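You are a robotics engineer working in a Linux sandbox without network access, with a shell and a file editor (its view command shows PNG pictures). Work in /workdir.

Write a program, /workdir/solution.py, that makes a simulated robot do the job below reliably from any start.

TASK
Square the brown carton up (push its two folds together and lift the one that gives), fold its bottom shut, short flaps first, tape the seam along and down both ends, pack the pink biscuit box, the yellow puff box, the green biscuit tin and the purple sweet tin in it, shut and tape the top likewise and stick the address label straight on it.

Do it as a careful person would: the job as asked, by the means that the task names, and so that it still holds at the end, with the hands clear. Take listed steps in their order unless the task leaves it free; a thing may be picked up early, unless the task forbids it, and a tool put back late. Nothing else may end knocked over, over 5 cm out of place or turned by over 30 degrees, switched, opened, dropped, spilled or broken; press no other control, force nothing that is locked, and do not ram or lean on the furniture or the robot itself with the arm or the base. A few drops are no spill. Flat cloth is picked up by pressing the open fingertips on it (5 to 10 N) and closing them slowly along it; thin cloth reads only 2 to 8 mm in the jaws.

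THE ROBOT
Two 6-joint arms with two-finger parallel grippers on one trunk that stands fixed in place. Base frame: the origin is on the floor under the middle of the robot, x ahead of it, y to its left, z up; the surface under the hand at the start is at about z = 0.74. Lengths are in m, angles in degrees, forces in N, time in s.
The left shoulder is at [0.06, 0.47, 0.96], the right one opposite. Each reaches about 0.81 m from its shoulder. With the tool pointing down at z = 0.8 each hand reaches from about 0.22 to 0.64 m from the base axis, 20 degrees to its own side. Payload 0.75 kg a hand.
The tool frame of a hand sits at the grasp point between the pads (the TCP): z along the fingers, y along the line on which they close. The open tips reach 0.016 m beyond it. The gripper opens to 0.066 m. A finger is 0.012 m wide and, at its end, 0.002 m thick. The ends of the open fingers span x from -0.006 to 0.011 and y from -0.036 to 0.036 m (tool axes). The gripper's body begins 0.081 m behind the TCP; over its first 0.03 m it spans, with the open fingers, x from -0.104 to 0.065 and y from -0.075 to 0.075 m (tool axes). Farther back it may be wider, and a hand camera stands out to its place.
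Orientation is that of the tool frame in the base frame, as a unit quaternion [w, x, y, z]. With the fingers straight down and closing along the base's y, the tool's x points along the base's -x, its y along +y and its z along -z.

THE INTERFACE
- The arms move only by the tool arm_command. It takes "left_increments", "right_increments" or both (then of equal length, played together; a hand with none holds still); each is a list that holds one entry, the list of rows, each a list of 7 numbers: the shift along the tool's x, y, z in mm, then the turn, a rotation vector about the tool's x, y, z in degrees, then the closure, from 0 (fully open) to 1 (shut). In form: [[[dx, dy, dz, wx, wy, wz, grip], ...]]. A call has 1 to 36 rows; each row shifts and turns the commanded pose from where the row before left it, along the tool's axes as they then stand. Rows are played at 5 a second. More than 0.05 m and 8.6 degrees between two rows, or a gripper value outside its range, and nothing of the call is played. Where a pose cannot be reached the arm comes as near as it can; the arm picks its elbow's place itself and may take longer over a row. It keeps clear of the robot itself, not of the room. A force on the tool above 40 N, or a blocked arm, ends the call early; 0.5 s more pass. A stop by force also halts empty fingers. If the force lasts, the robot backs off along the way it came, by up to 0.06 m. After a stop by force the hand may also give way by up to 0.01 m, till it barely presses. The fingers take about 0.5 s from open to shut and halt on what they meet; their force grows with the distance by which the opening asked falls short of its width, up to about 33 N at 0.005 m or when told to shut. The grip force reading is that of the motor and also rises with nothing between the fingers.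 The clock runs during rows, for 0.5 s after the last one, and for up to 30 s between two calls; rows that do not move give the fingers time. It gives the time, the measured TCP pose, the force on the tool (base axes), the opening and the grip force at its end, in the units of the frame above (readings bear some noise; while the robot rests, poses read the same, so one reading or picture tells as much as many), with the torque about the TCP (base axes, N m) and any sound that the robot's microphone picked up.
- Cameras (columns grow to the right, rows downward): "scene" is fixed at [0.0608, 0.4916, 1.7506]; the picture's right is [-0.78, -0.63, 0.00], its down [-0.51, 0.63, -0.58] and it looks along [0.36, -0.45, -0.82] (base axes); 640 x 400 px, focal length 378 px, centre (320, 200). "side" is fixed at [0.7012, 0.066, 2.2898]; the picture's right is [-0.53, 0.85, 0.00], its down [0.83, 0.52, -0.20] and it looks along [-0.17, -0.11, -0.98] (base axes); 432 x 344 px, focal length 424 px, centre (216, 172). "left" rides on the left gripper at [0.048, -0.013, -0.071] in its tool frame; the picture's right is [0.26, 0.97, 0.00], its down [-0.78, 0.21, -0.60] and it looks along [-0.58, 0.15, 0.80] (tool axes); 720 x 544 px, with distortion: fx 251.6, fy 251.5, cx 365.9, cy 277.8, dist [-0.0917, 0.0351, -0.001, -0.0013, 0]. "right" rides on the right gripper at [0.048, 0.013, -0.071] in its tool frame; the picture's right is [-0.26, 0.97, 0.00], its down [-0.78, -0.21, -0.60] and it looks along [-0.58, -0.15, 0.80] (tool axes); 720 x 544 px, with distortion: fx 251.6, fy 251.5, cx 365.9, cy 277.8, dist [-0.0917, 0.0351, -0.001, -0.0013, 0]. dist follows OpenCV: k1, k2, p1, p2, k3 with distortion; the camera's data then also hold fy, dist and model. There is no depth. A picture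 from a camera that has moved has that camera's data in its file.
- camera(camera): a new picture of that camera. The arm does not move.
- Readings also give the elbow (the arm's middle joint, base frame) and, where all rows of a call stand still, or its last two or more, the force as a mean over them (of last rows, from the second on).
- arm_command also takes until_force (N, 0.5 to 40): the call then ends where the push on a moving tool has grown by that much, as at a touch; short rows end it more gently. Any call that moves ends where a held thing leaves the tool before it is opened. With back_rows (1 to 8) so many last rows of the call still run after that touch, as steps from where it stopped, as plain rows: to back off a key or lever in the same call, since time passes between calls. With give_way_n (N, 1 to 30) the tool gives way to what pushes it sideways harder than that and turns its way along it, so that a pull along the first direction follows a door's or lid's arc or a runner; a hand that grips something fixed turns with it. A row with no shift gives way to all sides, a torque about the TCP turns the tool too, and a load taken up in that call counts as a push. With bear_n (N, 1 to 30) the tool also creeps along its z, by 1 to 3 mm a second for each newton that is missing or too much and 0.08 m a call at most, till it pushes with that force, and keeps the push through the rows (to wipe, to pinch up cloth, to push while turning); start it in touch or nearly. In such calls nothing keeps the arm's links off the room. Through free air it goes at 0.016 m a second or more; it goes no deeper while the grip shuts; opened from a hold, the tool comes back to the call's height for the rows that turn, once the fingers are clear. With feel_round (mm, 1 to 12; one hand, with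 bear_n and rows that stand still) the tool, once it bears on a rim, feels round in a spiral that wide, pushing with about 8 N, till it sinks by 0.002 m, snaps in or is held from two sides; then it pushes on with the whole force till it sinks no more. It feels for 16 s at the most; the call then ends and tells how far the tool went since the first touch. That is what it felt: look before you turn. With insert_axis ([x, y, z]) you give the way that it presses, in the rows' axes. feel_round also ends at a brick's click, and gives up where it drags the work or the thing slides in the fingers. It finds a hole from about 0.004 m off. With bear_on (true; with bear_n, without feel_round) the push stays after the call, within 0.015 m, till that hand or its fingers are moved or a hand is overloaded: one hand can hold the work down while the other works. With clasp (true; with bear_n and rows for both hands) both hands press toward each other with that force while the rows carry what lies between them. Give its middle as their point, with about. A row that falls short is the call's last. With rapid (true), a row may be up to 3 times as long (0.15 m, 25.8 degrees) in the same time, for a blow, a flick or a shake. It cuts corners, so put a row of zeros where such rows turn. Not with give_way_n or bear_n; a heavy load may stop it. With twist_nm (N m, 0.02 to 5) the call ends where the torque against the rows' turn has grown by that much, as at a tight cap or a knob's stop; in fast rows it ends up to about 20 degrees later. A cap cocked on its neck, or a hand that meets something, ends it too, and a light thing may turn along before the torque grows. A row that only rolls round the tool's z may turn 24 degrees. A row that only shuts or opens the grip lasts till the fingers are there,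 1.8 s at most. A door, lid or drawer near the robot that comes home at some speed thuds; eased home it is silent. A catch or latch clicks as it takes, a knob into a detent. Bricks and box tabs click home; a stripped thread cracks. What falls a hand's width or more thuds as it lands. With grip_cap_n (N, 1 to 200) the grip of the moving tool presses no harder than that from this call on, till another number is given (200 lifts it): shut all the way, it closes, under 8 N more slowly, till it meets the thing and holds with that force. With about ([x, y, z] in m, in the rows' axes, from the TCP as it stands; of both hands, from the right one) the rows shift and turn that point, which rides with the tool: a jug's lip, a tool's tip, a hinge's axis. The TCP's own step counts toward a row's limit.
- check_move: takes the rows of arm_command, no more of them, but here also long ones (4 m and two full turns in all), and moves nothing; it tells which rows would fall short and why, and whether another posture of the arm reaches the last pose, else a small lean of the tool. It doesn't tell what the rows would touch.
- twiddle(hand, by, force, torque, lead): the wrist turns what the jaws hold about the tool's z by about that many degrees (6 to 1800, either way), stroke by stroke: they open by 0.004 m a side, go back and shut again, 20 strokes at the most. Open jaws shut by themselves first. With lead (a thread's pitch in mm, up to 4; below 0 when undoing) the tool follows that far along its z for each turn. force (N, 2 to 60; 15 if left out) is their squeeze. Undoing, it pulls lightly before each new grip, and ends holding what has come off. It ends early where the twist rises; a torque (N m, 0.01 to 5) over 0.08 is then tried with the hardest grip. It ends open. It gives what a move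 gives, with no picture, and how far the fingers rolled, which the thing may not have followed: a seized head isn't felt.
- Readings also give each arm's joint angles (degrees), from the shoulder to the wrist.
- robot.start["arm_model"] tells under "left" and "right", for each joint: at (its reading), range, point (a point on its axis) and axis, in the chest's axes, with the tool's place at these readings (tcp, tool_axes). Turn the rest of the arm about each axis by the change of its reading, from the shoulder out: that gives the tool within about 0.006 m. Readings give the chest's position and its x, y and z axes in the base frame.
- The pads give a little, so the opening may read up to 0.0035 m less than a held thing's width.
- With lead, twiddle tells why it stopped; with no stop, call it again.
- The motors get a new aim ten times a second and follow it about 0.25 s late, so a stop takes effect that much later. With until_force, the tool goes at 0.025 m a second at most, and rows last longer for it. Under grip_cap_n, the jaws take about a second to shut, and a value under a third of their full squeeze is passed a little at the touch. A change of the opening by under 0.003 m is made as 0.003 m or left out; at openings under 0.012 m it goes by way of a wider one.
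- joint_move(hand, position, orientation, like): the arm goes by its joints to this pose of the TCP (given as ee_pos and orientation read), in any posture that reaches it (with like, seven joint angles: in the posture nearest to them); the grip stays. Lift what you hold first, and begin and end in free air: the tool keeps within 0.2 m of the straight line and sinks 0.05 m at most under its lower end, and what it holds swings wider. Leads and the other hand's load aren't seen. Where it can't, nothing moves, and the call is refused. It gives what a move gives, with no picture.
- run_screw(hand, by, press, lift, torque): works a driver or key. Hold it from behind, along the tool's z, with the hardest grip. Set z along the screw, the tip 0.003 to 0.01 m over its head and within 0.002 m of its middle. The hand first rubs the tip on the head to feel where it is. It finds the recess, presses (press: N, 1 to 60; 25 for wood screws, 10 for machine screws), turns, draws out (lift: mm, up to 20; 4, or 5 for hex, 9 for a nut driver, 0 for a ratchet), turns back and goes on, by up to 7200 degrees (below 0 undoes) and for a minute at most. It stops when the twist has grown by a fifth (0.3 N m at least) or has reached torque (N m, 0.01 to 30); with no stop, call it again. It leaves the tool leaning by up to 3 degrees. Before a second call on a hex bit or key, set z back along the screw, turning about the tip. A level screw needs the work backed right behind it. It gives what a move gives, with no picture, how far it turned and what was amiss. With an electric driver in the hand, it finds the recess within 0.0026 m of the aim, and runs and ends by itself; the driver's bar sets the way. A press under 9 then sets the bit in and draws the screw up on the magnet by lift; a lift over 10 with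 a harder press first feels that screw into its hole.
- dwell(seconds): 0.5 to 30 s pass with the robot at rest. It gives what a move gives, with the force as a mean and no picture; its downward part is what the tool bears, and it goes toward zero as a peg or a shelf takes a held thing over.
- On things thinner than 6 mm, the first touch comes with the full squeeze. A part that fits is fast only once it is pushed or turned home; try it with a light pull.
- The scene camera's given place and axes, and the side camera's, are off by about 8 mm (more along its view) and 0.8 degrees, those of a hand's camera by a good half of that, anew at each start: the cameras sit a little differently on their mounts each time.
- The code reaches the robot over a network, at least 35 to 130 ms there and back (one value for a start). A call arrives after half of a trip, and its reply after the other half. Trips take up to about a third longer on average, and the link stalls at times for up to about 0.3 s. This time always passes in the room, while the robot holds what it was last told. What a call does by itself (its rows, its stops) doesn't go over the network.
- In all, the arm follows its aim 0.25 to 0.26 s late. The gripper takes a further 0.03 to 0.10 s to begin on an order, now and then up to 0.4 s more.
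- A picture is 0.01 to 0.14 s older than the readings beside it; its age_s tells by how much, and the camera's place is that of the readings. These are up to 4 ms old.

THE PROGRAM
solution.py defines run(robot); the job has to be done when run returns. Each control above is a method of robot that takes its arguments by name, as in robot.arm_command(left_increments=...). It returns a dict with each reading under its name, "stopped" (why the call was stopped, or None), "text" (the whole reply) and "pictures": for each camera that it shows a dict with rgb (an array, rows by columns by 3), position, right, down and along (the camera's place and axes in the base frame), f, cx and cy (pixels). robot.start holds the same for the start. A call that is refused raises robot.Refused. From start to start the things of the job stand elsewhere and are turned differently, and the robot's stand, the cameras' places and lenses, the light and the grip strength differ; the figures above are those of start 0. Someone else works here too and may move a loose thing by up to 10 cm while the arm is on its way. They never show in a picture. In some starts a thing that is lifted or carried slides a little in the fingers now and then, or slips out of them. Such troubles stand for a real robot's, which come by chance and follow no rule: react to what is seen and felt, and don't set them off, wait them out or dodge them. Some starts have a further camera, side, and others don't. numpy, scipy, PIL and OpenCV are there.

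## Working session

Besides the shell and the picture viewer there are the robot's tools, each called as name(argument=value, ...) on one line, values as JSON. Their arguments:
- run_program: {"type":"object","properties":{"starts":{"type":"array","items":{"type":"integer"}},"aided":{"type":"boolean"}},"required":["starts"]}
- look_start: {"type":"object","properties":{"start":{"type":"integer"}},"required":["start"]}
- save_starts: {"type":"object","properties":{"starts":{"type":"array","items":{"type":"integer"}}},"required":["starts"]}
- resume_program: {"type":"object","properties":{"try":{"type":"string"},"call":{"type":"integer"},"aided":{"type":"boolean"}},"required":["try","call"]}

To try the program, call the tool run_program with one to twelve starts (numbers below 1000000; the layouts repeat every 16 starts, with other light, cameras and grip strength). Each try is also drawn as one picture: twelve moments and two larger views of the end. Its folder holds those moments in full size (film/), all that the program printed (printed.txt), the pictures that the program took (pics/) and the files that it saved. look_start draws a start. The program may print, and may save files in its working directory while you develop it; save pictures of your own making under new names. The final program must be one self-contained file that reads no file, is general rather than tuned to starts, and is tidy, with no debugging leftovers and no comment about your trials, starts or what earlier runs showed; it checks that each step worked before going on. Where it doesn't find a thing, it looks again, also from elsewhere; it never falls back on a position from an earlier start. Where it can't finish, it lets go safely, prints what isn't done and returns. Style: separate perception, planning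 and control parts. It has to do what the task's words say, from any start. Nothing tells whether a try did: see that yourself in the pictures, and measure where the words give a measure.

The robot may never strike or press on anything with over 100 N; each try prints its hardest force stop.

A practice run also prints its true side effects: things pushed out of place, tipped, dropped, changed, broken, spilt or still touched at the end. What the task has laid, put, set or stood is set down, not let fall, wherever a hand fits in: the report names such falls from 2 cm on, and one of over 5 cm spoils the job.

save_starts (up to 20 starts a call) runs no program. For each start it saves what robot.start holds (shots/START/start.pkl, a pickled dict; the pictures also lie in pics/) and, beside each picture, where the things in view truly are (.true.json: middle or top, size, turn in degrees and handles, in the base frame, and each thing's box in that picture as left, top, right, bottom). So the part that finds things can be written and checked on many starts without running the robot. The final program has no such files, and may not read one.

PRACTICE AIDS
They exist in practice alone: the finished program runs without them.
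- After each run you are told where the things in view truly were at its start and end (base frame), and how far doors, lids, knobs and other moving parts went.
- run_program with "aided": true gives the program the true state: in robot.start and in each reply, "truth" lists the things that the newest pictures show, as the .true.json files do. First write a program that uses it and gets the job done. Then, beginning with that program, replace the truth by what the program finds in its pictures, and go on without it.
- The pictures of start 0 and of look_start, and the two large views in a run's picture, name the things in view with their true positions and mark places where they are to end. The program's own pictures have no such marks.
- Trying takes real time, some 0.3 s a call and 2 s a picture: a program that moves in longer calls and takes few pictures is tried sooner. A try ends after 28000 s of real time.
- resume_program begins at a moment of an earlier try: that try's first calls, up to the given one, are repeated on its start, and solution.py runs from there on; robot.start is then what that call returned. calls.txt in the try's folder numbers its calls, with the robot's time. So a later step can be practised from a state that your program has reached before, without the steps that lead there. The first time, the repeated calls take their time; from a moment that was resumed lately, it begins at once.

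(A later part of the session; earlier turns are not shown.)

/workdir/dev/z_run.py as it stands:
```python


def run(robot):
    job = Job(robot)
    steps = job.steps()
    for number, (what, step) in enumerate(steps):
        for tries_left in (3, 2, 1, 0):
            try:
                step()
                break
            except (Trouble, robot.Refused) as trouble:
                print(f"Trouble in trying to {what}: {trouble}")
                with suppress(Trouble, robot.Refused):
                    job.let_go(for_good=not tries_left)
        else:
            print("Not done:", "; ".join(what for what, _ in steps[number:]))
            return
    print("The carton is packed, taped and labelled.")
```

```bash
cd /workdir/dev; grep -n "^def \|^class \|^    def " d_job.py c_control.py b_zplan.py z_run.py | cut -c1-150
```

```text
d_job.py:28:def require(condition, otherwise):
d_job.py:33:def is_near(A, B, distance, degrees=180):
d_job.py:38:def outlooks(hand):
d_job.py:43:def both(pose_of):
d_job.py:47:class Job:
d_job.py:50:    def __init__(self, robot):
d_job.py:60:    def steps(self):
d_job.py:74:    def calibrate(self):
d_job.py:89:    def survey(self):
d_job.py:101:    def look(self, hand, target, azimuth, tilt, distance):
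d_job.py:105:    def see_thing(self, name):
d_job.py:117:    def expect(self, carton):
d_job.py:123:    def see_carton(self, *others, spread=(3, 8, 8, 8, 8), hands=tuple(SIDE)):
d_job.py:134:    def push_both(self, frame, left, right):
d_job.py:139:    def square_up(self):
d_job.py:157:    def drag_flat(self, place):
d_job.py:175:    def bend(self, base, level, right_pose, angles, push, backing=None):
d_job.py:182:    def reach_folds(self, base, right, opening, feeling):
d_job.py:191:    def spread_of_hands(self):
d_job.py:195:    def pop_open(self, opening, force):
d_job.py:217:    def raise_walls(self):
d_job.py:238:    def stand_up(self):
d_job.py:263:    def fold_short_flaps(self):
d_job.py:291:    def fold_long_flaps(self):
d_job.py:306:    def tape_seam(self):
d_job.py:329:    def take_gun(self):
d_job.py:356:    def put_gun_back(self):
d_job.py:369:    def tidy_gun(self):
d_job.py:391:    def lead_gun(self, way):
d_job.py:403:    def run_tape(self, rim):
d_job.py:455:    def seam_is_taped(self):
d_job.py:471:    def set_straight(self):
d_job.py:476:    def drag_carton(self, place):
d_job.py:498:    def turn_over(self):
d_job.py:520:    def spread_flaps(self):
d_job.py:537:    def pack(self, name):
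d_job.py:573:    def stick_label(self):
d_job.py:591:    def take_label(self):
d_job.py:601:    def lay_label(self):
d_job.py:626:    def hold_label_down(self):
d_job.py:631:    def see_label_on(self, rim):
d_job.py:639:    def dab(self, *places):
d_job.py:650:    def park(self):
d_job.py:653:    def let_go(self, for_good):
c_control.py:19:def closure(opening):
c_control.py:23:def camera_mount(hand):
c_control.py:29:class Arm:
c_control.py:32:    def __init__(self, hand):
c_control.py:50:    def take_readings(self, reply):
c_control.py:58:    def joints(self):
c_control.py:62:    def pose(self):
c_control.py:66:    def goal(self):
c_control.py:70:    def outline(self):
c_control.py:73:    def command_for(self, q, lean):
c_control.py:81:    def joints_along(self, poses):
c_control.py:91:def row_between(A, B, grip):
c_control.py:96:def rows_needed(A, B, speed):
c_control.py:103:def joint_rows(hand, route):
c_control.py:112:class Body:
c_control.py:115:    def __init__(self, robot):
c_control.py:122:    def note(self, reply):
c_control.py:128:    def other(self, hand):
c_control.py:131:    def views(self, *hands):
c_control.py:137:    def place(self, hand, T):
c_control.py:149:    def resync(self, *hands):
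c_control.py:155:    def play(self, paths, grips=None, **options):
c_control.py:177:    def drop_loads(self, stopped):
c_control.py:184:    def split_long_rows(self, steps):
c_control.py:196:    def send(self, steps, options):
c_control.py:215:    def follow_stop(self, arm, part, row, why):
c_control.py:227:    def move(self, speed, grips=None, **waypoints):
c_control.py:245:    def swing(self, grips=None, **routes):
c_control.py:250:    def travel(self, grips=None, **targets):
c_control.py:259:    def follow_routes(self, grips, targets):
c_control.py:274:    def approach(self, speed, grips=None, **ways):
c_control.py:279:    def press(self, **forces):
c_control.py:284:    def hold(self, rows=1, cap=None, **grips):
c_control.py:288:    def feel_down(self, *hands):
b_zplan.py:18:class Obstacle:
b_zplan.py:21:    def __init__(self, frame, points, is_drum=False):
b_zplan.py:26:    def distance(self, points):
b_zplan.py:37:def posture_for(hand, poses, present, offsets):
b_zplan.py:39:    def merit(start):
b_zplan.py:54:def outline_along(hand, outline, route, count=8):
b_zplan.py:59:def find_route(hand, outline, start, end, obstacles):
b_zplan.py:61:    def intrusion(route):
b_zplan.py:70:    def cost(vias):
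b_zplan.py:92:def pass_freely(routes):
b_zplan.py:116:def touch(point, R, contact=(0, 0, 0.017)):
b_zplan.py:121:def aim_tool(z, x):
b_zplan.py:126:def raised(T, height):
b_zplan.py:130:def within_reach(hand, T, reach=0.578):
b_zplan.py:141:def viewpoint(hand, target, azimuth, tilt, distance):
b_zplan.py:155:def on_flat_carton(hand):
b_zplan.py:159:def at_low_fold(tilt, up):
b_zplan.py:168:def rising_fold(angle):
b_zplan.py:173:def in_rising_fold(angle, opening=0.02):
b_zplan.py:178:def round_rising_fold(angle, up=0.0, opening=0.055, tilt=25):
b_zplan.py:190:def pinching_short_flap(hand, shear):
b_zplan.py:196:def on_flap(angle, radius, off=CARD):
b_zplan.py:201:def over_short_wall(hand, inward, up):
b_zplan.py:208:def on_long_flap(hand, angle, radius=0.052, off=CARD):
b_zplan.py:215:def inside_long_flap(hand, angle, radius=0.055):
b_zplan.py:222:def astride_seam(up):
b_zplan.py:226:def beside_seam(up):
b_zplan.py:230:def with_roller(along, up, pitch, lean=0):
b_zplan.py:235:def on_end_wall(hand, height, rise, roll, swing=0.0, off=0.0):
b_zplan.py:242:def laying_label(along, up, turn=(0, 0, 0)):
b_zplan.py:246:def on_label(along, up):
b_zplan.py:252:def pinching_label(along, up, tilt=55):
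b_zplan.py:256:def gripping_goods(name):
b_zplan.py:260:def place_in_carton(name):
b_zplan.py:269:def carrying(grasp, over_carton):
b_zplan.py:276:def gun_raising(lying):
b_zplan.py:287:def gun_grasp(gun, offsets):
b_zplan.py:296:def obstacles_among(things):
b_zplan.py:303:def room_at(place, hand_poses, things):
b_zplan.py:311:def roomiest(places, hand_poses, things):
b_zplan.py:316:def handle_way(frames, arm):
b_zplan.py:328:def gun_rolling(overturned):
b_zplan.py:334:def gun_tipping(gun):
b_zplan.py:341:def gun_dragging(gun, home, obstacles):
b_zplan.py:345:    def clearance(way):
z_run.py:3:def run(robot):
```

```bash
cd /workdir/dev; cat d_job.py z_run.py
```

```text
# ======================================================================
# The job
# ======================================================================

CALIBRATION_POSTURES = {
    "left": [(51, 18, 100, 58, 60, 28), (56, 36, 79, 50, 43, 38), (50, 44, 59, 43, 90, 53),
             (54, 30, 77, 10, 99, -20), (58, 45, 48, -39, 99, -61), (47, 34, 71, -32, 67, -86),
             (45, 27, 87, -29, 30, -117), (53, 50, 51, -9, 34, -160), (67, 29, 94, -55, 67, -29),
             (40, 46, 55, -164, -39, 21), (50, 44, 59, -137, -90, -127), (57, 52, 49, 138, -58, 46),
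             (53, 40, 74, 144, -23, 55), (61, 31, 78, 129, -70, 90), (51, 42, 55, 154, -95, 117),
             (41, 48, 60, 42, 33, 164)],
    "right": [(38, 14, 107, 40, 76, -4), (44, 46, 63, 35, 104, 2), (66, 25, 94, -41, 88, -25),
              (52, 49, 51, -38, 92, -84), (64, 48, 58, -45, 48, -155), (36, 35, 74, -14, 35, -150),
              (43, 18, 102, -59, 30, -84), (51, 34, 82, -124, -47, -102), (57, 40, 60, -153, -90, -110),
              (37, 35, 76, -164, -24, 6), (66, 31, 85, 159, -21, -6), (50, 43, 55, 148, -49, 30),
              (42, 39, 65, 161, -93, 102), (62, 20, 101, 124, -66, 119), (55, 28, 97, 65, 35, 36),
              (54, 38, 75, 11, 29, 164)]}
SURVEY = ((0.43, 0.37, 0, 5), (0.5, 0.33, -40, 25), (0.34, 0.38, -60, 15), (0.45, 0.52, 20, 5), (0.6, 0.4, 0, 25))
SQUEEZES = ((0.02, 15), (0.017, 17), (0.023, 17))       # opening of the right fingers, force
LANES = (0.0, -0.007, 0.007)                            # how far beside the seam the roller aims
TAPING_PLACE = flat_pose(0.40, -0.038, 51)              # aslant, or the right shoulder cannot bear the gun at the far end
BOTH_OPEN = dict.fromkeys(SIDE, OPEN)
BOTH_POINTED = dict.fromkeys(SIDE, closure(0.002))


def require(condition, otherwise):
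    if not condition:
        raise Trouble(otherwise)


def is_near(A, B, distance, degrees=180):
    D = inv(A) @ B
    return np.linalg.norm(D[:2, 3]) < distance and abs(heading(D[:3, 0])) <= degrees


def outlooks(hand):
    """Target, azimuth, tilt and distance of views that cover a hand's side of the table."""
    return [((x, y * SIDE[hand], TABLE + 0.04), azimuth * SIDE[hand], tilt, 0.33) for x, y, azimuth, tilt in SURVEY]


def both(pose_of):
    return {hand: pose_of(hand) for hand in SIDE}


class Job:
    """The steps of the job. Each looks first, and raises Trouble unless it sees or feels that it has worked."""

    def __init__(self, robot):
        self.body = Body(robot)
        self.left, self.right = self.body.arms.values()
        self.carton = None
        self.things = {}
        self.squeezes = cycle(SQUEEZES)
        self.lanes = deque(LANES)
        self.gun_home = None
        self.label_taken = False

    def steps(self):
        def shutting(side):
            return [(f"fold the short flaps of the {side}", self.fold_short_flaps),
                    (f"fold the long flaps of the {side}", self.fold_long_flaps), (f"tape the {side}", self.tape_seam)]

        return [("find the carton", self.calibrate), ("find the other things", self.survey),
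                ("square the carton up", self.square_up), ("stand it bottom up", self.stand_up), *shutting("bottom"),
                ("set the carton straight", self.set_straight), ("turn it over", self.turn_over),
                ("open its flaps wide", self.spread_flaps),
                *((f"pack the {name}", partial(self.pack, name)) for name in BOXES + TINS),
                *shutting("top"), ("stick the label on", self.stick_label), ("take the hands away", self.park)]

    # ---- looking

    def calibrate(self):
        body, views = self.body, []
        for hand in SIDE:
            body.place(hand, forward(hand, PARK))
        for hand, postures in CALIBRATION_POSTURES.items():
            for posture in postures:
                body.swing(**{hand: [np.array(posture, float)]})
                views += body.views(hand)
            body.swing(**{hand: [PARK]})
        carton = calibrate(views)
        require(carton, "the flat carton is not seen, or it was moved meanwhile")
        for arm in body.arms.values():
            arm.aim, arm.synced = arm.joints, False
        self.expect(carton)

    def survey(self):
        for hand, names in (("left", BOXES + TINS), ("right", (GUN, LABEL))):
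            for outlook in outlooks(hand):
                missing = [name for name in names if name not in self.things]
                if missing:
                    view = self.look(hand, *outlook)
                    found = {name: find_thing(view, name) for name in missing}
                    self.things.update({name: place for name, place in found.items() if place is not None})
        missing = [name for name in (*BOXES, *TINS, GUN, LABEL) if name not in self.things]
        require(not missing, "not seen: " + ", ".join(missing))
        self.body.obstacles["leaflet"] = Obstacle(self.things[LABEL], [(0.11, -0.4, -0.1), (0.4, 0.25, 0.2)])

    def look(self, hand, target, azimuth, tilt, distance):
        self.body.travel({hand: OPEN}, **{hand: [viewpoint(hand, np.array(target), azimuth, tilt, distance)]})
        return self.body.views(hand)[0]

    def see_thing(self, name):
        """Measure a thing from close by, where it was last or else wherever it is found."""
        hand = "left" if name in BOXES + TINS else "right"
        for outlook in [None, *outlooks(hand)]:
            last = self.things[name] if outlook is None else find_thing(self.look(hand, *outlook), name)
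            for angles in ((0, 5, 0.25), (40, 15, 0.33), (-40, 15, 0.33)) if last is not None else ():
                place = find_thing(self.look(hand, last[:3, 3], *angles), name, last)
                if place is not None:
                    self.things[name] = place
                    return place
        raise Trouble(f"the {name} is not seen")

    def expect(self, carton):
        frame = flat_pose(carton.x, carton.y, carton.yaw)
        self.body.obstacles["carton"] = Obstacle(frame, at(inv(frame), np.vstack(carton.solids())))
        self.carton = carton
        return carton

    def see_carton(self, *others, spread=(3, 8, 8, 8, 8), hands=tuple(SIDE)):
        """Measure the carton, which is as expected or like one of the others."""
        target = self.carton.middle[:3, 3]
        for azimuth, tilt, distance in ((50, 30, 0.33), (25, 20, 0.38), (80, 35, 0.38)):
            self.body.travel(dict.fromkeys(hands, OPEN),
                             **{hand: [viewpoint(hand, target, -SIDE[hand] * azimuth, tilt, distance)] for hand in hands})
            carton = find_carton(self.body.views(*hands), [self.carton, *others], np.array(spread, float))
            if carton:
                return self.expect(carton)
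        raise Trouble("the carton is not seen as it should be")

    def push_both(self, frame, left, right):
        self.body.press(left=frame[:3, :3] @ left, right=frame[:3, :3] @ right)

    # ---- squaring up

    def square_up(self):
        hands = [shifted(PLANTED, (-0.02, 0.016, 0)), shifted(in_rising_fold(2), (-0.02, -0.016, 0))]
        places = [flat_pose(x, y, 0) for x in (0.45, 0.465, 0.475) for y in (0.03, 0.045, 0.015, 0.06, 0.052, 0, -0.02)]
        place = roomiest(places, hands, self.things)
        room = min(0.004, room_at(place, hands, self.things) - 0.005)
        for _ in range(9):
            others = [Carton.lying_on(self.carton.base, shear) for shear in (FLAT, 65, 35)]
            carton = self.see_carton(*others, spread=(15, 0, 0, 0, 0))
            if abs(carton.shear) < 18:
                return
            if carton.shear < 79:
                self.raise_walls()
            elif is_near(carton.base, place, 0.014, 4) and room_at(carton.base, hands, self.things) > room:
                self.pop_open(*next(self.squeezes))
            else:
                self.drag_flat(place)
        raise Trouble("the carton does not stay open")

    def drag_flat(self, place):
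        body, base = self.body, self.carton.base

        def tips(hand, frame, up):
            return within_reach(hand, raised(frame @ on_flat_carton(hand), up))

        way = [blend(base, place, t) for t in (0.25, 0.5, 0.75, 1)]
        body.approach(0.12, BOTH_OPEN, **both(lambda h: [tips(h, base, 0.1), tips(h, base, 0.008), tips(h, place, 0)]))
        sunk = body.feel_down(*SIDE)
        body.press(left=-6 * Z, right=-6 * Z)
        body.move(0.06, **both(lambda h: [tips(h, frame, 0.008 - sunk[h]) for frame in way]))
        lag = np.mean([(arm.goal - arm.pose)[:3, 3] for arm in body.arms.values()], axis=0) * (1, 1, 0)
        body.move(0.03, **both(lambda h: shifted(body.arms[h].goal, lag)))
        body.press(left=0, right=0)
        body.move(0.04, **both(lambda h: tips(h, place, 0.012)))
        body.move(0.15, **both(lambda h: tips(h, place, 0.1)))
        self.expect(Carton.lying_on(place, FLAT))

    def bend(self, base, level, right_pose, angles, push, backing=None):
        """Lead the right fold up through some angles, while the left hand backs the low one."""
        self.push_both(base, (0, -push[0], -1.5), (0, push[0], -push[1]))
        right = [within_reach("right", raised(base @ right_pose(a), level["right"])) for a in np.linspace(*angles, 6)[1:]]
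        left = {} if backing is None else {"left": raised(base @ backing, level["left"])}
        self.body.move(0.05, right=right, **left)

    def reach_folds(self, base, right, opening, feeling):
        """Come down beside both folds. Returns how much higher than expected the feeling hands find the table."""
        self.body.approach(0.12, {"left": closure(STOP_OPENING), "right": closure(opening)},
                           left=[base @ shifted(PLANTED, (0, 0.016, up)) for up in (0.11, 0.007)],
                           right=[base @ shifted(right, (0, -0.016, up)) for up in (0.11, 0.007)])
        sunk = self.body.feel_down(*feeling)
        require(min(sunk.values()) > 0, "the fingers have come down on something")
        return both(lambda h: 0.007 - sunk.get(h, sunk["left"]))

    def spread_of_hands(self):
        """How much farther apart the hands are than they would be on the folds of a carton that follows them."""
        return ((self.left.pose - self.left.goal) - (self.right.pose - self.right.goal))[1, 3]

    def pop_open(self, opening, force):
        """Push the folds together and lift the right one, till the creases keep the walls a little apart."""
        body, base = self.body, self.carton.base @ pose(-0.02 * X)
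        aside, fold = flat_pose(0.43, min(base[1, 3], -0.04), 0), partial(in_rising_fold, opening=opening)
        level = self.reach_folds(base, fold(2), opening, SIDE)
        self.push_both(base, (0, -5, -2), (0, 5, -1.5))
        body.move(0.02, left=raised(base @ PLANTED, level["left"]), right=raised(base @ fold(2), level["right"]))
        self.bend(base, level, fold, (2, 11), (5, 0), PLANTED)
        require(self.spread_of_hands() > -0.011, "the folds are not between the fingers")
        for angles, push in (((11, 11), (9, 0.5)), ((11, 11), (12, 1)), ((11, 12), (force, 1)), ((12, 20), (force, 2)),
                             ((20, 24), (11, 2)), ((24, 45), (7, 2))):
            self.bend(base, level, fold, angles, push, PLANTED)
        gave = abs(self.spread_of_hands()) < 0.014
        way = ((base, (45, 48), (6, 3), SKIMMING), (aside, (48, 50), (6, 3), SKIMMING), (aside, (50, 62), (6, 3), LEANING),
               (aside, (62, 85), (5, 5), LEANING), (aside, (85, 62), (3, 2), LEANING), (aside, (62, 50), (3, 1), SKIMMING),
               (base, (50, 50), (3, 1), SKIMMING), (base, (50, 22), (0, 0), PLANTED))
        for frame, *stage in way if gave else [(base, (45, 3), (3, 0), PLANTED)]:
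            self.bend(frame, level, fold, *stage)
        body.press(left=0, right=0)
        body.move(0.08, **both(lambda h: [shifted(body.arms[h].goal, (0, 0.015 * SIDE[h], up)) for up in (0.004, 0.1)]))
        self.expect(Carton.lying_on(self.carton.base, 68 if gave else FLAT))

    def raise_walls(self):
        """Bend the walls well past square, so that they spring back to about square."""
        body, base, angle = self.body, self.carton.base, 90 - self.carton.shear
        aside, half_up = flat_pose(0.45, min(base[1, 3], -0.04), 0), max(angle, 50)
        level = self.reach_folds(base, round_rising_fold(angle, 0.008), 0.055, ["left"])
        body.move(0.025, left=raised(base @ PLANTED, level["left"]),
                  right=raised(base @ round_rising_fold(angle, 0.008), level["right"]))
        for frame, *stage in ((base, (angle, angle), (4, 1), PLANTED), (base, (angle, half_up), (7, 3), PLANTED),
                              (base, (half_up, half_up), (7, 3), SKIMMING), (aside, (half_up, half_up), (7, 3), SKIMMING),
                              (aside, (half_up, 72), (7, 5), LEANING), (aside, (72, 90), (5, 8), LEANING)):
            self.bend(frame, level, round_rising_fold, *stage)
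        body.press(left=0, right=(0, 4, -12))
        body.move(0.05, left=shifted(self.left.goal, (0, 0.012, 0.015)), right=self.right.goal)
        body.move(0.15, left=[shifted(self.left.goal, d) for d in ((0, 0.01, 0.07), (0, 0.13, 0.13))])
        for angles, push in (((90, 107), (3, 9)), ((107, 121), (1, 6)), ((121, 136), (0, 4)), ((136, 97), (0, 3))):
            self.bend(aside, level, round_rising_fold, angles, push)
        body.press(left=0, right=0)
        body.move(0.05, right=[shifted(self.right.goal, (0, -back, up)) for back, up in ((0.01, 0.012), (0.06, 0.016))])
        body.move(0.15, right=shifted(self.right.goal, (0, -0.02, 0.07)))
        self.expect(Carton.lying_on(aside, 9))

    def stand_up(self):
        """Take the carton by its short bottom flaps and stand it on the open top ones."""
        body, carton = self.body, self.carton
        if carton.stance != "lying":
            carton = self.see_carton(Carton.lying_on(flat_pose(0.45, -0.02, 0), 9), spread=(8, 0, 0, 0, 0))
        if carton.stance == "lying":
            standing = Carton.standing("bottom up", flat_pose(0.37, -0.015, 0), (0, 0, 0, 0))
            way = [blend(carton.middle, standing.middle, a / 90) for a in range(0, 91, 10)]
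            for frame, a in zip(way, range(0, 91, 10)):
                frame[2, 3] = TABLE + 0.012 + (HALF_HEIGHT + FLAP) * sind(a) + (HALF_WIDTH + CARD) * cosd(a)
            pinch = both(lambda h: carton.rim @ pinching_short_flap(h, carton.shear))
            carry = both(lambda h: [frame @ pose(HALF_HEIGHT * Z) @ pinching_short_flap(h, 2) for frame in way + [standing.middle]])
            back = pose(-0.075 * Z)
            body.approach(0.12, BOTH_OPEN, **both(lambda h: [shifted(pinch[h] @ back, (0, 0.03 * SIDE[h], 0.09)), pinch[h] @ back, *carry[h]]))
            body.move(0.08, **pinch)
            body.hold(4, left=SHUT, right=SHUT)
            require(all(0.0012 < arm.width < 0.006 for arm in body.arms.values()), "the flaps are not in the fingers")
            self.expect(standing)
            body.move(0.1, **carry)
< truncated lines 257-407 >
..._DROOP
        straight, miss = right.width, np.zeros(3)

        def roll(speed, along, up, *way, end=0):
            """Pressing on an end wall levers the jaws open; the opening tells how far the gun has turned in them."""
            twist = pose(R=rot_z(end * np.clip((right.width - straight) / OPENING_PER_TWIST, 0, 14)))
            body.press(right=rim[:3, :3] @ (0, along, up))
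            body.move(speed, right=[lane @ shifted(with_roller(*place), -miss) @ inv(twist) for place in way])
            return at(inv(lane) @ right.pose @ twist, right.push_point) - (0, *way[-1][:2])

        def along_end(end, *way):
            for off, up, pitch, force in way:
                error = roll(0.03, -end * force, 0, (end * (wall + off), up, pitch, 11 * (end > 0)), end=end)
                miss[:] = np.clip(miss + error * (0.7, 0, 0.5), -0.012, 0.012)

        def along_seam(*way):
            for y, pitch, down in way:
                error = roll(0.04, 3, -down, (y, top, pitch))
                require(error[2] > (-0.009 if y < 0.07 else -0.05), "the roller is not on top of the carton")
                miss[:] = np.clip((miss[0] + 0.7 * error[0], 0, -error[2]), -0.01, 0.012)

        right.push_point = at(inv(GUN_GRASP), ROLLER[:3, 3])
        body.approach(0.12, right=[lane @ with_roller(*place) for place in (
            (-0.15, 0.06, -45), (-0.14, -0.028, -76), (-wall, 0, -85), (-0.05, top, -25), (0.1, top, 0), (wall, 0, 35, 11))])
        body.press(left=rim[:3, :3] @ (0, -3, -18))
        body.hold(2, left=OPEN)
        along_end(-1, (0.008, -0.028, -76, 0), (0, -0.028, -76, 7), (0, -0.016, -81, 7), (0, -0.004, -85, 7))
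        roll(0.03, 2, 2, (-wall, 0.012, -75), (-END_WALL - 0.004, top + 0.008, -50), end=-1)
        miss[1:] = 0
        roll(0.03, 1, 0, (-END_WALL + 0.006, top + 0.012, -38))
        roll(0.03, 2, -3, (-END_WALL + 0.008, top, -35))
        along_seam((-0.095, -30, 9), (-0.05, -25, 9))
        body.press(left=0)
        body.move(0.08, left=rim @ astride_seam(0.025))
        body.move(0.08, {"left": closure(0.002)}, left=[rim @ beside_seam(0.03), rim @ beside_seam(0.008)])
        body.press(left=-15 * Z)
        body.move(0.04, left=rim @ beside_seam(0))
        along_seam((0.01, -25, 9), (0.06, -22, 9), (0.094, -12, 9))
        roll(0.03, 0, 0, (0.105, top + 0.005, -5), (wall + 0.008, top + 0.003, 30, 9))
        along_end(1, (0.014, -0.003, 35, 0), (0.008, -0.006, 35, 0), (0, -0.007, 35, 7), (0, -0.014, 32, 7),
                  (0, -0.022, 28, 7), (0, -0.03, 24, 7))
        roll(0.02, -6, 0, (wall, -0.03, 0, 6), end=1)
        roll(0.04, 0, 0, (wall + 0.03, -0.03, 0), (wall + 0.03, 0.04, -10), end=1)
        body.press(left=0)
        body.move(0.1, left=rim @ beside_seam(0.05))
        body.move(0.06, right=rim @ with_roller(0, 0.09, -20))
        right.push_point = FINGERTIP

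    def seam_is_taped(self):
        rim = self.carton.rim
        faces = {"top": (rim @ pose(0.0015 * Z), 0.104),
                 **both(lambda h: (rim @ pose((0, SIDE[h] * END_WALL, -0.022), rot_x(-90 * SIDE[h])), 0.011))}
        seen = {name: [] for name in faces}
        for turn, tilt in ((0, 30), (-15, 42), (20, 36)):
            for hand, s in SIDE.items():
                view = self.look(hand, at(rim, (0, 0.08 * s, 0)), self.carton.yaw - s * (90 - turn) - 20 * (s < 0), tilt, 0.24)
                for name in ("top", hand):
                    seen[name].append(tape_cover(view, *faces[name]))
            if all(np.mean(np.fmax.reduce(covers) == 1) > 0.95 for covers in seen.values()):
                return True
        return False

    # ---- turning over

    def set_straight(self):
        places = [flat_pose(0.38, y, yaw) for yaw in (0, 8, 16) for y in (-0.02, -0.01, -0.03, 0, -0.04)]
        self.see_carton(spread=(2, 0, 0, 0, 0))
        self.drag_carton(roomiest(places, [on_end_wall(hand, 0.083, 10, 90, 0, 0.01) for hand in SIDE], self.things))

    def drag_carton(self, place):
        """Drag the standing carton to a place between the fingertips."""
        body = self.body

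        def tips(hand, frame, off=0.0, up=0.0):
            return within_reach(hand, frame @ on_end_wall(hand, up, 40, 90, -0.7 * heading(frame[:3, 0]), off), 0.583)

        for _ in range(3):
            middle = self.carton.middle
            if is_near(middle, place, 0.015, 5):
                return
            body.approach(0.1, BOTH_POINTED, **both(lambda h: [tips(h, middle, 0.025, 0.1), tips(h, middle, 0.02)]))
            body.move(0.04, **both(lambda h: tips(h, middle)))
            end = self.expect(Carton.standing(self.carton.stance, place, self.carton.flaps)).middle
            for frame in (blend(middle, end, t) for t in np.linspace(0, 1, 5)):
                self.push_both(frame, -6 * Y, 6 * Y)
                body.move(0.08, **both(lambda h: tips(h, frame)))
            body.press(left=0, right=0)
            body.move(0.08, **both(lambda h: [tips(h, end, 0.015), tips(h, end, 0.025, 0.1)]))
            self.see_carton(spread=(2, 0, 0, 0, 0))
        require(is_near(self.carton.middle, place, 0.02, 7), "the carton does not follow the fingers")

    def turn_over(self):
        """Hold the carton by its ends between the fingertips, and roll it over."""
        body = self.body
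        if self.carton.stance == "bottom up":
            place = flat_pose(self.carton.x, self.carton.y, self.carton.yaw)

            def tips(*way):
                return both(lambda h: [place @ on_end_wall(h, up, rise, roll, 0, off) for up, rise, roll, off in way])

            rolling = [(0.19, 3, roll, 0) for roll in range(90, 271, 30)]
            body.approach(0.1, BOTH_POINTED, **tips((0.2, 25, 90, 0.02), (0.095, 12, 90, 0.011), *rolling, (0.083, 9, 270, 0)))
            body.move(0.04, **tips((0.095, 10, 90, 0)))
            self.push_both(place, -7 * Y, 7 * Y)
            body.hold(2, **BOTH_POINTED)
            body.move(0.09, **tips(*rolling, (0.095, 9, 270, 0)))
            body.move(0.03, **tips((0.083, 10, 270, 0)))
            self.expect(Carton.standing("upright", place, (0, 0, 0, 0)))
            body.press(left=0, right=0)
            body.move(0.04, **tips((0.083, 10, 270, 0.008), (0.11, 10, 270, 0.016)))
            body.move(0.15, **tips((0.22, 5, 270, 0.04)))
        self.see_carton()

    def spread_flaps(self):
        """Bend the long flaps outward, so that a hand fits between them."""
        body, rim = self.body, self.carton.rim
        body.approach(0.1, BOTH_POINTED, **both(lambda h: [
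            rim @ raised(inside_long_flap(h, -20), 0.06), rim @ inside_long_flap(h, -15), rim @ inside_long_flap(h, 80)]))
        for start, end, outward, down in ((-15, 20, 1, 0), (20, 50, 1, 1), (50, 80, 0, 2)):
            self.push_both(rim, (-outward, 0, -down), (outward, 0, -down))
            body.move(0.05, **both(lambda h: [rim @ inside_long_flap(h, a) for a in np.linspace(start, end, 4)]))
        body.press(left=0, right=0)
        body.move(0.1, **both(lambda h: [rim @ inside_long_flap(h, 50), rim @ inside_long_flap(h, 20),
                                         rim @ shifted(inside_long_flap(h, 20), (0, 0.05 * SIDE[h], 0.1))]))
        self.expect(self.carton.with_flaps(-30, -30, 0, 0))
        carton = self.see_carton(self.carton.with_flaps(0, 0, 0, 0), spread=(3, 15, 15, 8, 8))
        require(max(carton.flaps[:2]) < -10, "a long flap is still in the way")

    # ---- packing and labelling

    def pack(self, name):
        body, left = self.body, self.left
        body.travel(right=PARK)
        hold, size = gripping_goods(name), (BOX_SIZE if name in BOXES else TIN_SIZE)
        rim, place = self.carton.rim, place_in_carton(name)
        way_in = [within_reach("left", rim @ shifted(place, (-inward * place[0, 3], 0, up)) @ hold, 0.585)
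                  for inward, up in ((1, 0.1 - place[2, 3] + size[2]), (0.6, 0.1), (0.1, 0.02), (0, 0))]

        def grasp_of(place):
            turn = wrap(heading(place[:3, 0]) + 70, 180) - 70 if name in BOXES else 0
            return flat_pose(*place[:2, 3], turn, place[2, 3]) @ hold

        grasp = grasp_of(self.see_thing(name))
        for _ in range(3):
            body.approach(0.15, {"left": OPEN}, left=[
                within_reach("left", raised(grasp, 0.13)), raised(grasp, 0.05), grasp, *carrying(grasp, way_in[0]), *way_in])
            seen = find_thing(body.views("left")[0], name, self.things[name])
            if seen is None:
                break
            grasp, before, self.things[name] = grasp_of(seen), grasp, seen
            if is_near(grasp, before, 0.015, 10):
                break
            body.move(0.15, left=within_reach("left", raised(before, 0.13)))
        body.move(0.06, left=[raised(grasp, 0.03), grasp])
        body.hold(6, cap=9, left=SHUT)
        require(abs(left.width - size[1] + 0.001) < 0.004, f"the {name} is not in the fingers")
        left.held = block(inv(hold), size, (0, 0, -size[2] / 2))
        body.move(0.13, left=[*carrying(grasp, way_in[0]), *way_in[:2]])
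        require(left.width > size[1] - 0.006, f"the {name} has slipped out")
        body.move(0.08, left=way_in[2])
        body.move(0.04, left=way_in[3])
        require(left.width > size[1] - 0.006, f"the {name} has slipped out")
        left.held = NOTHING
        body.hold(3, left=closure(size[1] + 0.007))
        body.move(0.1, left=way_in[2::-1])

    def stick_label(self):
        body = self.body
        if not len(self.right.held):
            if not is_near(self.see_carton(spread=(2, 0, 0, 0, 0)).middle, TAPING_PLACE, 0.04, 15):
                self.drag_carton(TAPING_PLACE)
            if not self.label_taken or self.see_label_on(self.carton.rim) is None:
                self.take_label()
        if len(self.right.held):
            self.lay_label()
        else:
            self.hold_label_down()
        self.dab(-0.02, -0.042)
        body.press(left=0)
        body.move(0.1, left=self.carton.rim @ on_label(0, 0.08))
        stuck = self.see_label_on(self.see_carton(spread=(2, 0, 0, 0, 0)).rim)
        require(stuck is not None, "the label is not seen on the carton")
        require(abs(wrap(heading(stuck[:3, 0]) - self.carton.yaw - 90, 180)) < 8, "the label is askew")

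    def take_label(self):
        body, label = self.body, self.see_thing(LABEL)
        body.approach(0.08, {"right": closure(0.026)}, right=[
            label @ pinching_label(*place) for place in ((-0.09, 0.07), (-0.075, 0), (-0.045, 0), (-0.035, 0.15, 80))])
        body.move(0.04, right=label @ pinching_label(-0.045, 0))
        body.hold(4, cap=200, right=SHUT)
        self.label_taken, self.right.held = True, LABEL_OUTLINE
        body.move(0.03, right=[label @ pinching_label(-0.043, 0.02), label @ pinching_label(-0.038, 0.05)])
        body.move(0.05, right=[label @ pinching_label(-0.038, 0.1, 65), label @ pinching_label(-0.038, 0.15, 80)])

    def lay_label(self):
        """Let the label's far end down on the carton, hold it there with the left hand, and slip the right one off."""
        body, turn = self.body, np.zeros(3)

        def laying(*way):
            return [within_reach("right", self.carton.rim @ laying_label(*place, turn), 0.59) for place in way]

        for _ in range(3):
            rim = self.carton.rim
            body.approach(0.08, right=laying((-0.04, 0.15), (-0.026, 0.085), (-0.042, 0.008)))
            if is_near(rim, self.see_carton(spread=(2, 0, 0, 0, 0), hands=["left"]).rim, 0.01, 3):
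                break
            body.move(0.08, right=raised(self.right.goal, 0.05))
        self.right.held = NOTHING
        hanging = find_hanging_label(body.views("left")[0],
                                     pose(at(self.right.pose, FINGERTIP), rim[:3, :3] @ rot_z(90) @ rot_y(35)))
        if hanging is not None:
            turn = np.clip(np.degrees(np.cross(X, (inv(self.carton.rim) @ hanging)[:3, 1])), -15, 15)
        body.move(0.04, right=laying((-0.026, 0.085), (-0.024, 0.06), (-0.036, 0.035), (-0.042, 0.008)))
        self.hold_label_down()
        body.move(0.03, {"right": closure(0.012)}, right=laying((-0.042, 0.011)))
        body.hold(3, right=closure(0.012))
        body.move(0.03, right=laying((-0.085, 0.016)))
        body.move(0.1, right=within_reach("right", rim @ touch((-0.08, -0.13, 0.08), tool(90, 45, 90), FINGERTIP)))

    def hold_label_down(self):
        self.body.approach(0.08, {"left": closure(0.04)},
                           left=[self.carton.rim @ on_label(*place) for place in ((0.06, 0.07), (0.045, 0.012))])
        self.dab(0.045, 0.01)

    def see_label_on(self, rim):
        for azimuth, tilt in ((-50, 15), (-10, 25), (-90, 30)):
            view = self.look("left", at(rim, (-0.03, 0, 0)), azimuth, tilt, 0.24)
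            stuck = find_shape(view, white, label_shape, [pose((rim[2, 3] + 0.002) * Z)], 180)
            if stuck is not None and is_near(rim, stuck, 0.06):
                return stuck
        return None

    def dab(self, *places):
        """Press the label on at some places along it, and stay on the last."""
        rim = self.carton.rim
        for along in places:
            self.body.press(left=0)
            self.body.move(0.06, left=[raised(self.left.goal, 0.01), rim @ on_label(along, 0.012)])
            self.body.press(left=-7 * Z)
            self.body.move(0.03, left=rim @ on_label(along, 0.001))

    # ---- ending, and getting out of trouble

    def park(self):
        self.body.travel({hand: OPEN for hand, arm in self.body.arms.items() if not len(arm.held)}, left=PARK, right=PARK)

    def let_go(self, for_good):
        """Lift the hands off the work, lay the tape gun back if it is held, and park. The label is kept for a new try."""
        body = self.body
        body.press(left=0, right=0)
        for hand, arm in body.arms.items():
            arm.push_point = FINGERTIP
            if not (arm.held is GUN_OUTLINE and arm.width > 0.015 or arm.held is LABEL_OUTLINE and not for_good):
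                arm.held, arm.load = NOTHING, NO_LOAD
                body.hold(3, **{hand: closure(arm.width + 0.014)})
            for height in (0.03, 0.05, 0.06):
                with suppress(Trouble):
                    body.move(0.1, **{hand: within_reach(hand, raised(arm.goal, height))})
        if self.right.held is GUN_OUTLINE:
            self.put_gun_back()
        self.park()


def run(robot):
    job = Job(robot)
    steps = job.steps()
    for number, (what, step) in enumerate(steps):
        for tries_left in (3, 2, 1, 0):
            try:
                step()
                break
            except (Trouble, robot.Refused) as trouble:
                print(f"Trouble in trying to {what}: {trouble}")
                with suppress(Trouble, robot.Refused):
                    job.let_go(for_good=not tries_left)
        else:
            print("Not done:", "; ".join(what for what, _ in steps[number:]))
            return
    print("The carton is packed, taped and labelled.")
```

```bash
cd /workdir/dev; cat b_zplan.py
```

```text
# ======================================================================
# Planning: free routes
# ======================================================================

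PARK = np.array([20, 0, 100, 0, 80, 20.0])
LOW_THINGS = FEEDER_TOP
CLEARANCE = 0.025
HAND_OUTLINE = np.array([(x, side * y, z) for side in (1, -1) for x, y, z in (
    (0.003, 0.012, 0.017), (0.003, 0.036, 0.017), (0.02, 0.05, -0.035), (-0.015, 0.05, -0.035),         # fingers
    (0.026, 0.06, -0.06), (-0.022, 0.06, -0.06),
    (0.033, 0.075, -0.081), (-0.033, 0.075, -0.081), (0.033, 0.075, -0.103), (-0.033, 0.075, -0.103),   # rail
    (0.065, 0.02, -0.07), (-0.06, 0.02, -0.085), (-0.115, 0.02, -0.089), (-0.115, 0.02, -0.15),         # camera, stalk
    (0.035, 0.035, -0.2), (-0.035, 0.035, -0.2))])                                                      # wrist


class Obstacle:
    """The box, or the upright drum, round some points that are given in a frame."""

    def __init__(self, frame, points, is_drum=False):
        self.into, self.is_drum = inv(frame), is_drum
        low, high = np.min(points, axis=0), np.max(points, axis=0)
        self.centre, self.half = (low + high) / 2, (high - low) / 2

    def distance(self, points):
        local = np.abs(at(self.into, points) - self.centre)
        if self.is_drum:
            local[..., 0], local[..., 1] = np.hypot(local[..., 0], local[..., 1]), 0
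        beyond = local - self.half
        return np.min(np.linalg.norm(np.maximum(beyond, 0), axis=-1) + np.minimum(beyond.max(axis=-1), 0), axis=-1)


PLATFORM = Obstacle(np.eye(4), [(-0.3, -0.8, 0), (0.19, 0.8, 0.845)])       # that the arms stand on


def posture_for(hand, poses, present, offsets):
    """Joint angles for the first pose from which the others can be passed with room to spare."""
    def merit(start):
        q, room = start, room_in_joints(start, offsets)
        for A, B in zip(poses, poses[1:]):
            for t in np.linspace(0.125, 1, 8):
                if room > 0:
                    q, before = inverse(hand, blend(A, B, t), q), q
                    room = min(room, room_in_joints(q, offsets), 75 - np.abs(q - before).max() if q is not None else -90)
        return min(room, 10) - np.abs(start - present).sum() / 200, room

    best = max(postures(hand, poses[0]), key=merit, default=None)
    if best is None or merit(best)[1] <= 0:
        raise Trouble(f"the {hand} hand cannot work from {np.round(poses[0][:3, 3], 3)}")
    return best


def outline_along(hand, outline, route, count=8):
    joints = np.vstack([route[:1]] + [np.linspace(a, b, count + 1)[1:] for a, b in zip(route, route[1:])])
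    return np.array([at(forward(hand, q), outline) for q in joints])


def find_route(hand, outline, start, end, obstacles):
    """Joint waypoints to an end that keep clear of the low things, the trunk and the obstacles."""
    def intrusion(route):
        points = outline_along(hand, outline, route, 24 // (len(route) - 1))
        wrist = points[:, np.flatnonzero(HAND_OUTLINE[:, 2] == -HAND_LENGTH)].mean(axis=1)
        gaps = np.array([points[..., 2].min(axis=1) - LOW_THINGS, np.maximum(wrist[:, 0] - 0.17, wrist[:, 2] - 0.93),
                         points[..., 0].min(axis=1) - 0.08] + [o.distance(points) for o in (PLATFORM, *obstacles)])
        way = np.r_[0, np.cumsum(np.linalg.norm(np.diff(points[:, 0], axis=0), axis=1))]
        wanted = np.minimum(CLEARANCE, np.minimum(gaps[:, :1] + 0.1 * way, gaps[:, -1:] + 0.1 * (way[-1] - way)) - 0.004)
        return np.sum(np.maximum(wanted - gaps, 0))

    def cost(vias):
        route = np.vstack([start, vias, end])
        inside = intrusion(route) + sum(max(0, 5 - room_in_joints(q), 15 - abs(q[4])) for q in vias)
        return inside + 1e-4 * np.abs(np.diff(route, axis=0)).max(axis=1).sum(), inside

    if intrusion(np.array([start, end])) == 0:
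        return [end]
    chance = np.random.default_rng(0)
    vias = np.linspace(start, end, 4)[1:3]
    least = cost(vias)
    for attempt in range(900):
        spread = np.array([10, 14, 14, 20, 20, 25]) * chance.choice([0.3, 1, 2])
        trial = vias + chance.normal(size=(chance.choice([1, 2]), 6)) * spread * (chance.random((2, 6)) < 0.5)
        if cost(trial) < least:
            vias, least = trial, cost(trial)
        if least[1] == 0 and attempt > 120:
            break
    if least[1] > 0.02:
        raise Trouble(f"the {hand} hand finds no free way")
    return [*vias, end]


def pass_freely(routes):
    """Whether the hands stay apart however they move along their routes."""
    left, right = (outline_along(hand, HAND_OUTLINE, np.array(routes[hand])).reshape(-1, 3) for hand in SIDE)
    return np.linalg.norm(left[:, None] - right, axis=2).min() > 0.06


# ======================================================================
# Planning: hand poses for the work
# ======================================================================

END_WALL = HALF_LENGTH + CARD
STOP_OPENING = 0.005
ROLLER_RADIUS, OPENING_PER_TWIST = 0.011, 0.0003
ROLLER = pose((0.140, -0.051, -0.003), np.c_[(-cosd(55), -sind(55), 0), (0, 0, 1), (cosd(145), sind(145), 0)])
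GUN_GRASP = pose((-0.040, -0.018, 0.001), tool(0, 0, 180))
GUN_DROOP = pose((-0.001, 0, 0), rot_z(-1.3))       # makes up for how the gun hangs in the fingers along a seam
GUN_NOSE = np.array((0.14, -0.051, -0.029))
GUN_LOAD = (0.42, at(inv(GUN_GRASP), (0.02, 0, 0)))
GUN_OUTLINE = np.vstack([block(inv(GUN_GRASP), (0.03, 0.03, 0.056), ROLLER[:3, 3]),
                         *(solid[::3] for solid in gun_shape(inv(GUN_GRASP)))])
LABEL_OUTLINE = block(np.eye(4), (0.09, 0.035, 0.105), (0.0025, 0, 0.068))
LABEL_LANE = -0.028


def touch(point, R, contact=(0, 0, 0.017)):
    """The tool pose that has a point of the hand at a point."""
    return pose(np.asarray(point, float) - R @ contact, R)


def aim_tool(z, x):
    y = unit(np.cross(z, x))
    return np.c_[np.cross(y, unit(z)), y, unit(z)]


def raised(T, height):
    return shifted(T, height * Z)


def within_reach(hand, T, reach=0.578):
    """The pose leant about the fingertips toward the shoulder as far as the arm needs."""
    tip = at(T, (0, 0, TIP))
    axis = unit(np.cross(-T[:3, 2], shoulder(hand) - tip))
    for lean in np.arange(0, 60, 0.5):
        leant = about(tip, rot_vec(axis * lean)) @ T
        if np.linalg.norm(at(leant, (0, 0, -HAND_LENGTH)) - shoulder(hand)) < reach:
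            break
    return leant


def viewpoint(hand, target, azimuth, tilt, distance):
    """A pose from which the hand's camera sees a target past the fingers, leant further where the reach asks it."""
    R, eye = tool(azimuth, tilt), camera_mount(hand)[:3, 3]
    T = pose(np.asarray(target) - R @ (eye + distance * unit((-0.17, 0, 1))), R)
    axis = unit(np.cross(-T[:3, 2], shoulder(hand) - target))
    for lean in range(0, 60, 2):
        leant = about(target, rot_vec(axis * lean)) @ T
        if np.linalg.norm(at(leant, (0, 0, -HAND_LENGTH)) - shoulder(hand)) < 0.57:
            break
    return leant


# In the frame Carton.base, while the carton lies on a long wall:

def on_flat_carton(hand):
    return touch((-0.03, 0.14 * SIDE[hand] - HALF_WIDTH, 0.009), tool(0, 0), FINGERTIP)


def at_low_fold(tilt, up):
    """The left fingertips, one on the table and one just above it, as a stop for the fold that stays down."""
    edge = (0.0025, -STOP_OPENING / 2 - 0.002, 0.017)
    return touch((0, END_WALL, (STOP_OPENING + 0.004) * sind(tilt) + up), tool(-90, tilt, -90), edge)


PLANTED, SKIMMING, LEANING = at_low_fold(23, 0), at_low_fold(23, 0.002), at_low_fold(38, 0.003)


def rising_fold(angle):
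    """Where the right fold is once the short walls have risen by an angle."""
    return np.array([0, -HALF_LENGTH - 2 * HALF_WIDTH * cosd(angle), CARD + 2 * HALF_WIDTH * sind(angle)])


def in_rising_fold(angle, opening=0.02):
    """The inner right fingertip between the layers of that fold; the outer one, on the table, gives it its height."""
    return touch(rising_fold(angle), tool(90, 20, 90), (0.0025, opening / 2 + 0.002, 0.017))


def round_rising_fold(angle, up=0.0, opening=0.055, tilt=25):
    """The right hand with one finger beside that fold and one over it."""
    fold = rising_fold(angle)
    between = np.array([0, cosd(tilt), sind(tilt)])
    face = np.array([0, -sind(angle), -cosd(angle)]) if angle > 90 - tilt else -between
    height = fold[2] + CARD + up - opening / 2 * between[2]
    middle = np.linalg.solve(np.array([X, Z, face]), (0, height, CARD + (fold + opening / 2 * between) @ face))
    return touch(middle, tool(90, tilt, 90), FINGERTIP)


# In the frame Carton.rim:

def pinching_short_flap(hand, shear):
    s = SIDE[hand]
    R = rot_y(-90).T @ tool(0, 58)
    return pose((0, s * HALF_LENGTH, 0), rot_z(-shear / 2)) @ pose((0.005, s * 0.002, 0.0315), R)


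def on_flap(angle, radius, off=CARD):
    """How far inward and how far up from its hinge a point on a flap's outer face lies."""
    return radius * sind(angle) - off * cosd(angle), radius * cosd(angle) + off * sind(angle)


def over_short_wall(hand, inward, up):
    """Fingers open along the seam, the inner one at a place counted from the short flap's hinge."""
    s, R = SIDE[hand], tool(0, 15)
    inner = (0.0025, -s * (FULL_OPENING / 2 + 0.001), 0.017)
    return touch((0.022, s * (HALF_LENGTH - inward), up - SHORT_DROP), R, inner)


def on_long_flap(hand, angle, radius=0.052, off=CARD):
    """Shut fingertips on the outer face of a long flap; the left hand has the far one."""
    s = SIDE[hand]
    inward, up = on_flap(angle, radius, off)
    return touch((s * (HALF_WIDTH - inward), 0.002 * s, up), rot_y(12 * s) @ tool(-90 * s, 32, 90 - 90 * s))


def inside_long_flap(hand, angle, radius=0.055):
    """Shut fingertips on the inner face of a long flap that leans outward by an angle; the right hand has the far one."""
    s = SIDE[hand]
    inward, up = on_flap(-angle, radius, -0.003)
    return touch((-s * (HALF_WIDTH - inward), 0.002 * s, up), rot_y(-10 * (hand == "right")) @ tool(-90 * s, 35, 0))


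def astride_seam(up):
    return touch((0, 0.045, up), tool(-90, 42), (0.008, 0, 0.017))


def beside_seam(up):
    return touch((0.058, 0.055, up), aim_tool((-0.55, -0.35, -0.76), -X))


def with_roller(along, up, pitch, lean=0):
    """The hand's pose for a place of the gun's roller over the seam; a lean about the seam raises the wrist."""
    return pose((0, along, up), rot_y(lean) @ rot_z(90) @ rot_y(pitch)) @ inv(ROLLER) @ GUN_GRASP


def on_end_wall(hand, height, rise, roll, swing=0.0, off=0.0):
    """Shut fingertips on an end wall, the hand rising from them at an angle and rolled about the wall's normal."""
    s = SIDE[hand]
    R = rot_z(swing) @ rot_x(s * rise) @ rot_y(roll) @ tool(-90 * s, 90)
    return touch((0, s * (END_WALL + off + 0.002), height), R, FINGERTIP)


def laying_label(along, up, turn=(0, 0, 0)):
    return touch((LABEL_LANE, along, up), rot_vec(turn) @ tool(90, 62, 90), FINGERTIP)


def on_label(along, up):
    return touch((LABEL_LANE, along, up), tool(-90, 35), (0.008, 0, 0.017))


# In the frames of the other things:

def pinching_label(along, up, tilt=55):
    return touch((along, 0, up), tool(0, tilt, 90), FINGERTIP)


def gripping_goods(name):
    return touch((0, 0, -0.016), tool(0, 12 * (name != TINS[1])), FINGERTIP)


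def place_in_carton(name):
    """Where a thing's top is to end, in the frame Carton.rim: boxes side by side, and a tin on each."""
    side = 1 if name in (BOXES[0], TINS[0]) else -1
    floor = 0.005 - 2 * HALF_HEIGHT
    if name in BOXES:
        return pose((side * 0.032, 0, floor + BOX_SIZE[2] + 0.006), rot_y(-11 * side) @ rot_z(-90))
    return pose((side * 0.032, 0, floor + BOX_SIZE[2] + TIN_SIZE[2] + 0.005), rot_x(-5))


def carrying(grasp, over_carton):
    """The left hand's way from a grasp toward the carton: low over the other goods, and up before the flaps."""
    before_flaps = blend(grasp, over_carton, max(0, 1 - 0.19 / np.linalg.norm((over_carton - grasp)[:2, 3])))
    before_flaps[2, 3] = over_carton[2, 3]
    return [within_reach("left", T) for T in (raised(grasp, 0.055), before_flaps)]


def gun_raising(lying):
    """Hand poses that stand the gun up while its nose stays on the table."""
    nose = at(lying, GUN_NOSE)
    upright = pose(nose, rot_z(heading(lying[:3, 0]) / 2 + 145)) @ inv(ROLLER)
    poses = []
    for t in np.linspace(0.1, 1, 13):
        R = blend(lying, upright, t)[:3, :3]
        poses.append(touch(nose + Z * 0.013 * np.sqrt(max(0, 1 - R[2, 2] ** 2)), R, GUN_NOSE) @ GUN_GRASP)
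    return poses


def gun_grasp(gun, offsets):
    """The grasp of the lying gun's handle, leant as little as the wrist allows, and a pose above it."""
    for lean in range(6, 14):
        grasp = gun @ pose(GUN_GRASP[:3, 3], rot_x(lean) @ GUN_GRASP[:3, :3])
        if any(room_in_joints(flipped, offsets) > 3 for flipped in postures("right", grasp)[1:]):
            break
    return grasp, gun @ pose(GUN_GRASP[:3, 3], rot_x(lean + 6) @ GUN_GRASP[:3, :3]) @ pose(-0.13 * Z)


def obstacles_among(things):
    here = np.eye(4)
    solids = {GUN: zip(gun_shape(here), (False, True)), LABEL: [([(-0.057, -0.06, -0.075), (0.086, 0.06, 0)], False)],
              **dict.fromkeys(BOXES, [(box_shape(here)[0], False)]), **dict.fromkeys(TINS, [(tin_shape(here)[0], True)])}
    return [Obstacle(place, *solid) for name, place in things.items() for solid in solids[name]]


def room_at(place, hand_poses, things):
    """How far half-shut hands, posed in a frame, keep from the things on the table."""
    outer_faces = (HAND_OUTLINE[:, 2] > -0.065) & (np.abs(HAND_OUTLINE[:, 1]) > 0.03)
    half_shut = HAND_OUTLINE - 0.022 * np.outer(outer_faces * np.sign(HAND_OUTLINE[:, 1]), Y)
    points = np.vstack([at(place @ T, half_shut) for T in hand_poses])
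    return min(obstacle.distance(points) for obstacle in obstacles_among(things))


def roomiest(places, hand_poses, things):
    """The first place at which the hands have room enough, or else the best."""
    return max(places, key=lambda place: min(0.016, room_at(place, hand_poses, things)))


def handle_way(frames, arm):
    """Poses of a hand on the lying gun's handle, for as many of the gun's frames as the wrist can follow."""
    for count in range(len(frames), 2, -2):
        for roll in (180, 0):
            grasp = pose(GUN_GRASP[:3, 3], tool(0, 180 * (frames[0][2, 2] < 0), roll))
            poses = [within_reach(arm.hand, frame @ grasp) for frame in frames[:count]]
            with suppress(Trouble):
                posture_for(arm.hand, [within_reach(arm.hand, raised(poses[0], 0.1)), *poses], arm.aim, arm.offsets)
                return poses
    raise Trouble("the tape gun lies out of reach")


def gun_rolling(overturned):
    """The overturned gun's way up onto the rim of its roll."""
    rim = at(overturned, (0.035, 0.065, 0.027))
    return [about(rim, rot_vec(overturned[:3, 0] * angle)) @ overturned for angle in np.linspace(0, 84, 8)]


def gun_tipping(gun):
    """Fingertip poses that push the gun, as it stands on edge, over onto the side that it belongs on."""
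    hub = at(gun, (0.035, 0.01, 0))
    return [within_reach("right", touch(hub + gun[:3, 2] * off + up * Z, tool(0, 10), FINGERTIP))
            for off, up in ((0.05, 0.12), (0.045, 0.036), (-0.04, 0.036), (-0.04, 0.12))]


def gun_dragging(gun, home, obstacles):
    """The lying gun's way to its place, bowed and timed so that it keeps clear of obstacles."""
    outline = np.vstack([*gun_shape(np.eye(4)), GUN_NOSE * (1, 1, 0)])

    def clearance(way):
        points = np.array([at(frame, outline) for frame in way])
        return np.minimum(np.min([o.distance(points) for o in (PLATFORM, *obstacles)], axis=0), 0.015).sum()

    return max(([shifted(pose(blend(gun, home, t)[:3, 3], blend(gun, home, t ** delay)[:3, :3]),
                         np.array((x, y, 0)) * sind(180 * t)) for t in np.linspace(0, 1, 13)]
                for x in (0, -0.04, 0.04) for y in (0, -0.04, 0.04) for delay in (1, 0.5, 2)), key=clearance)
```

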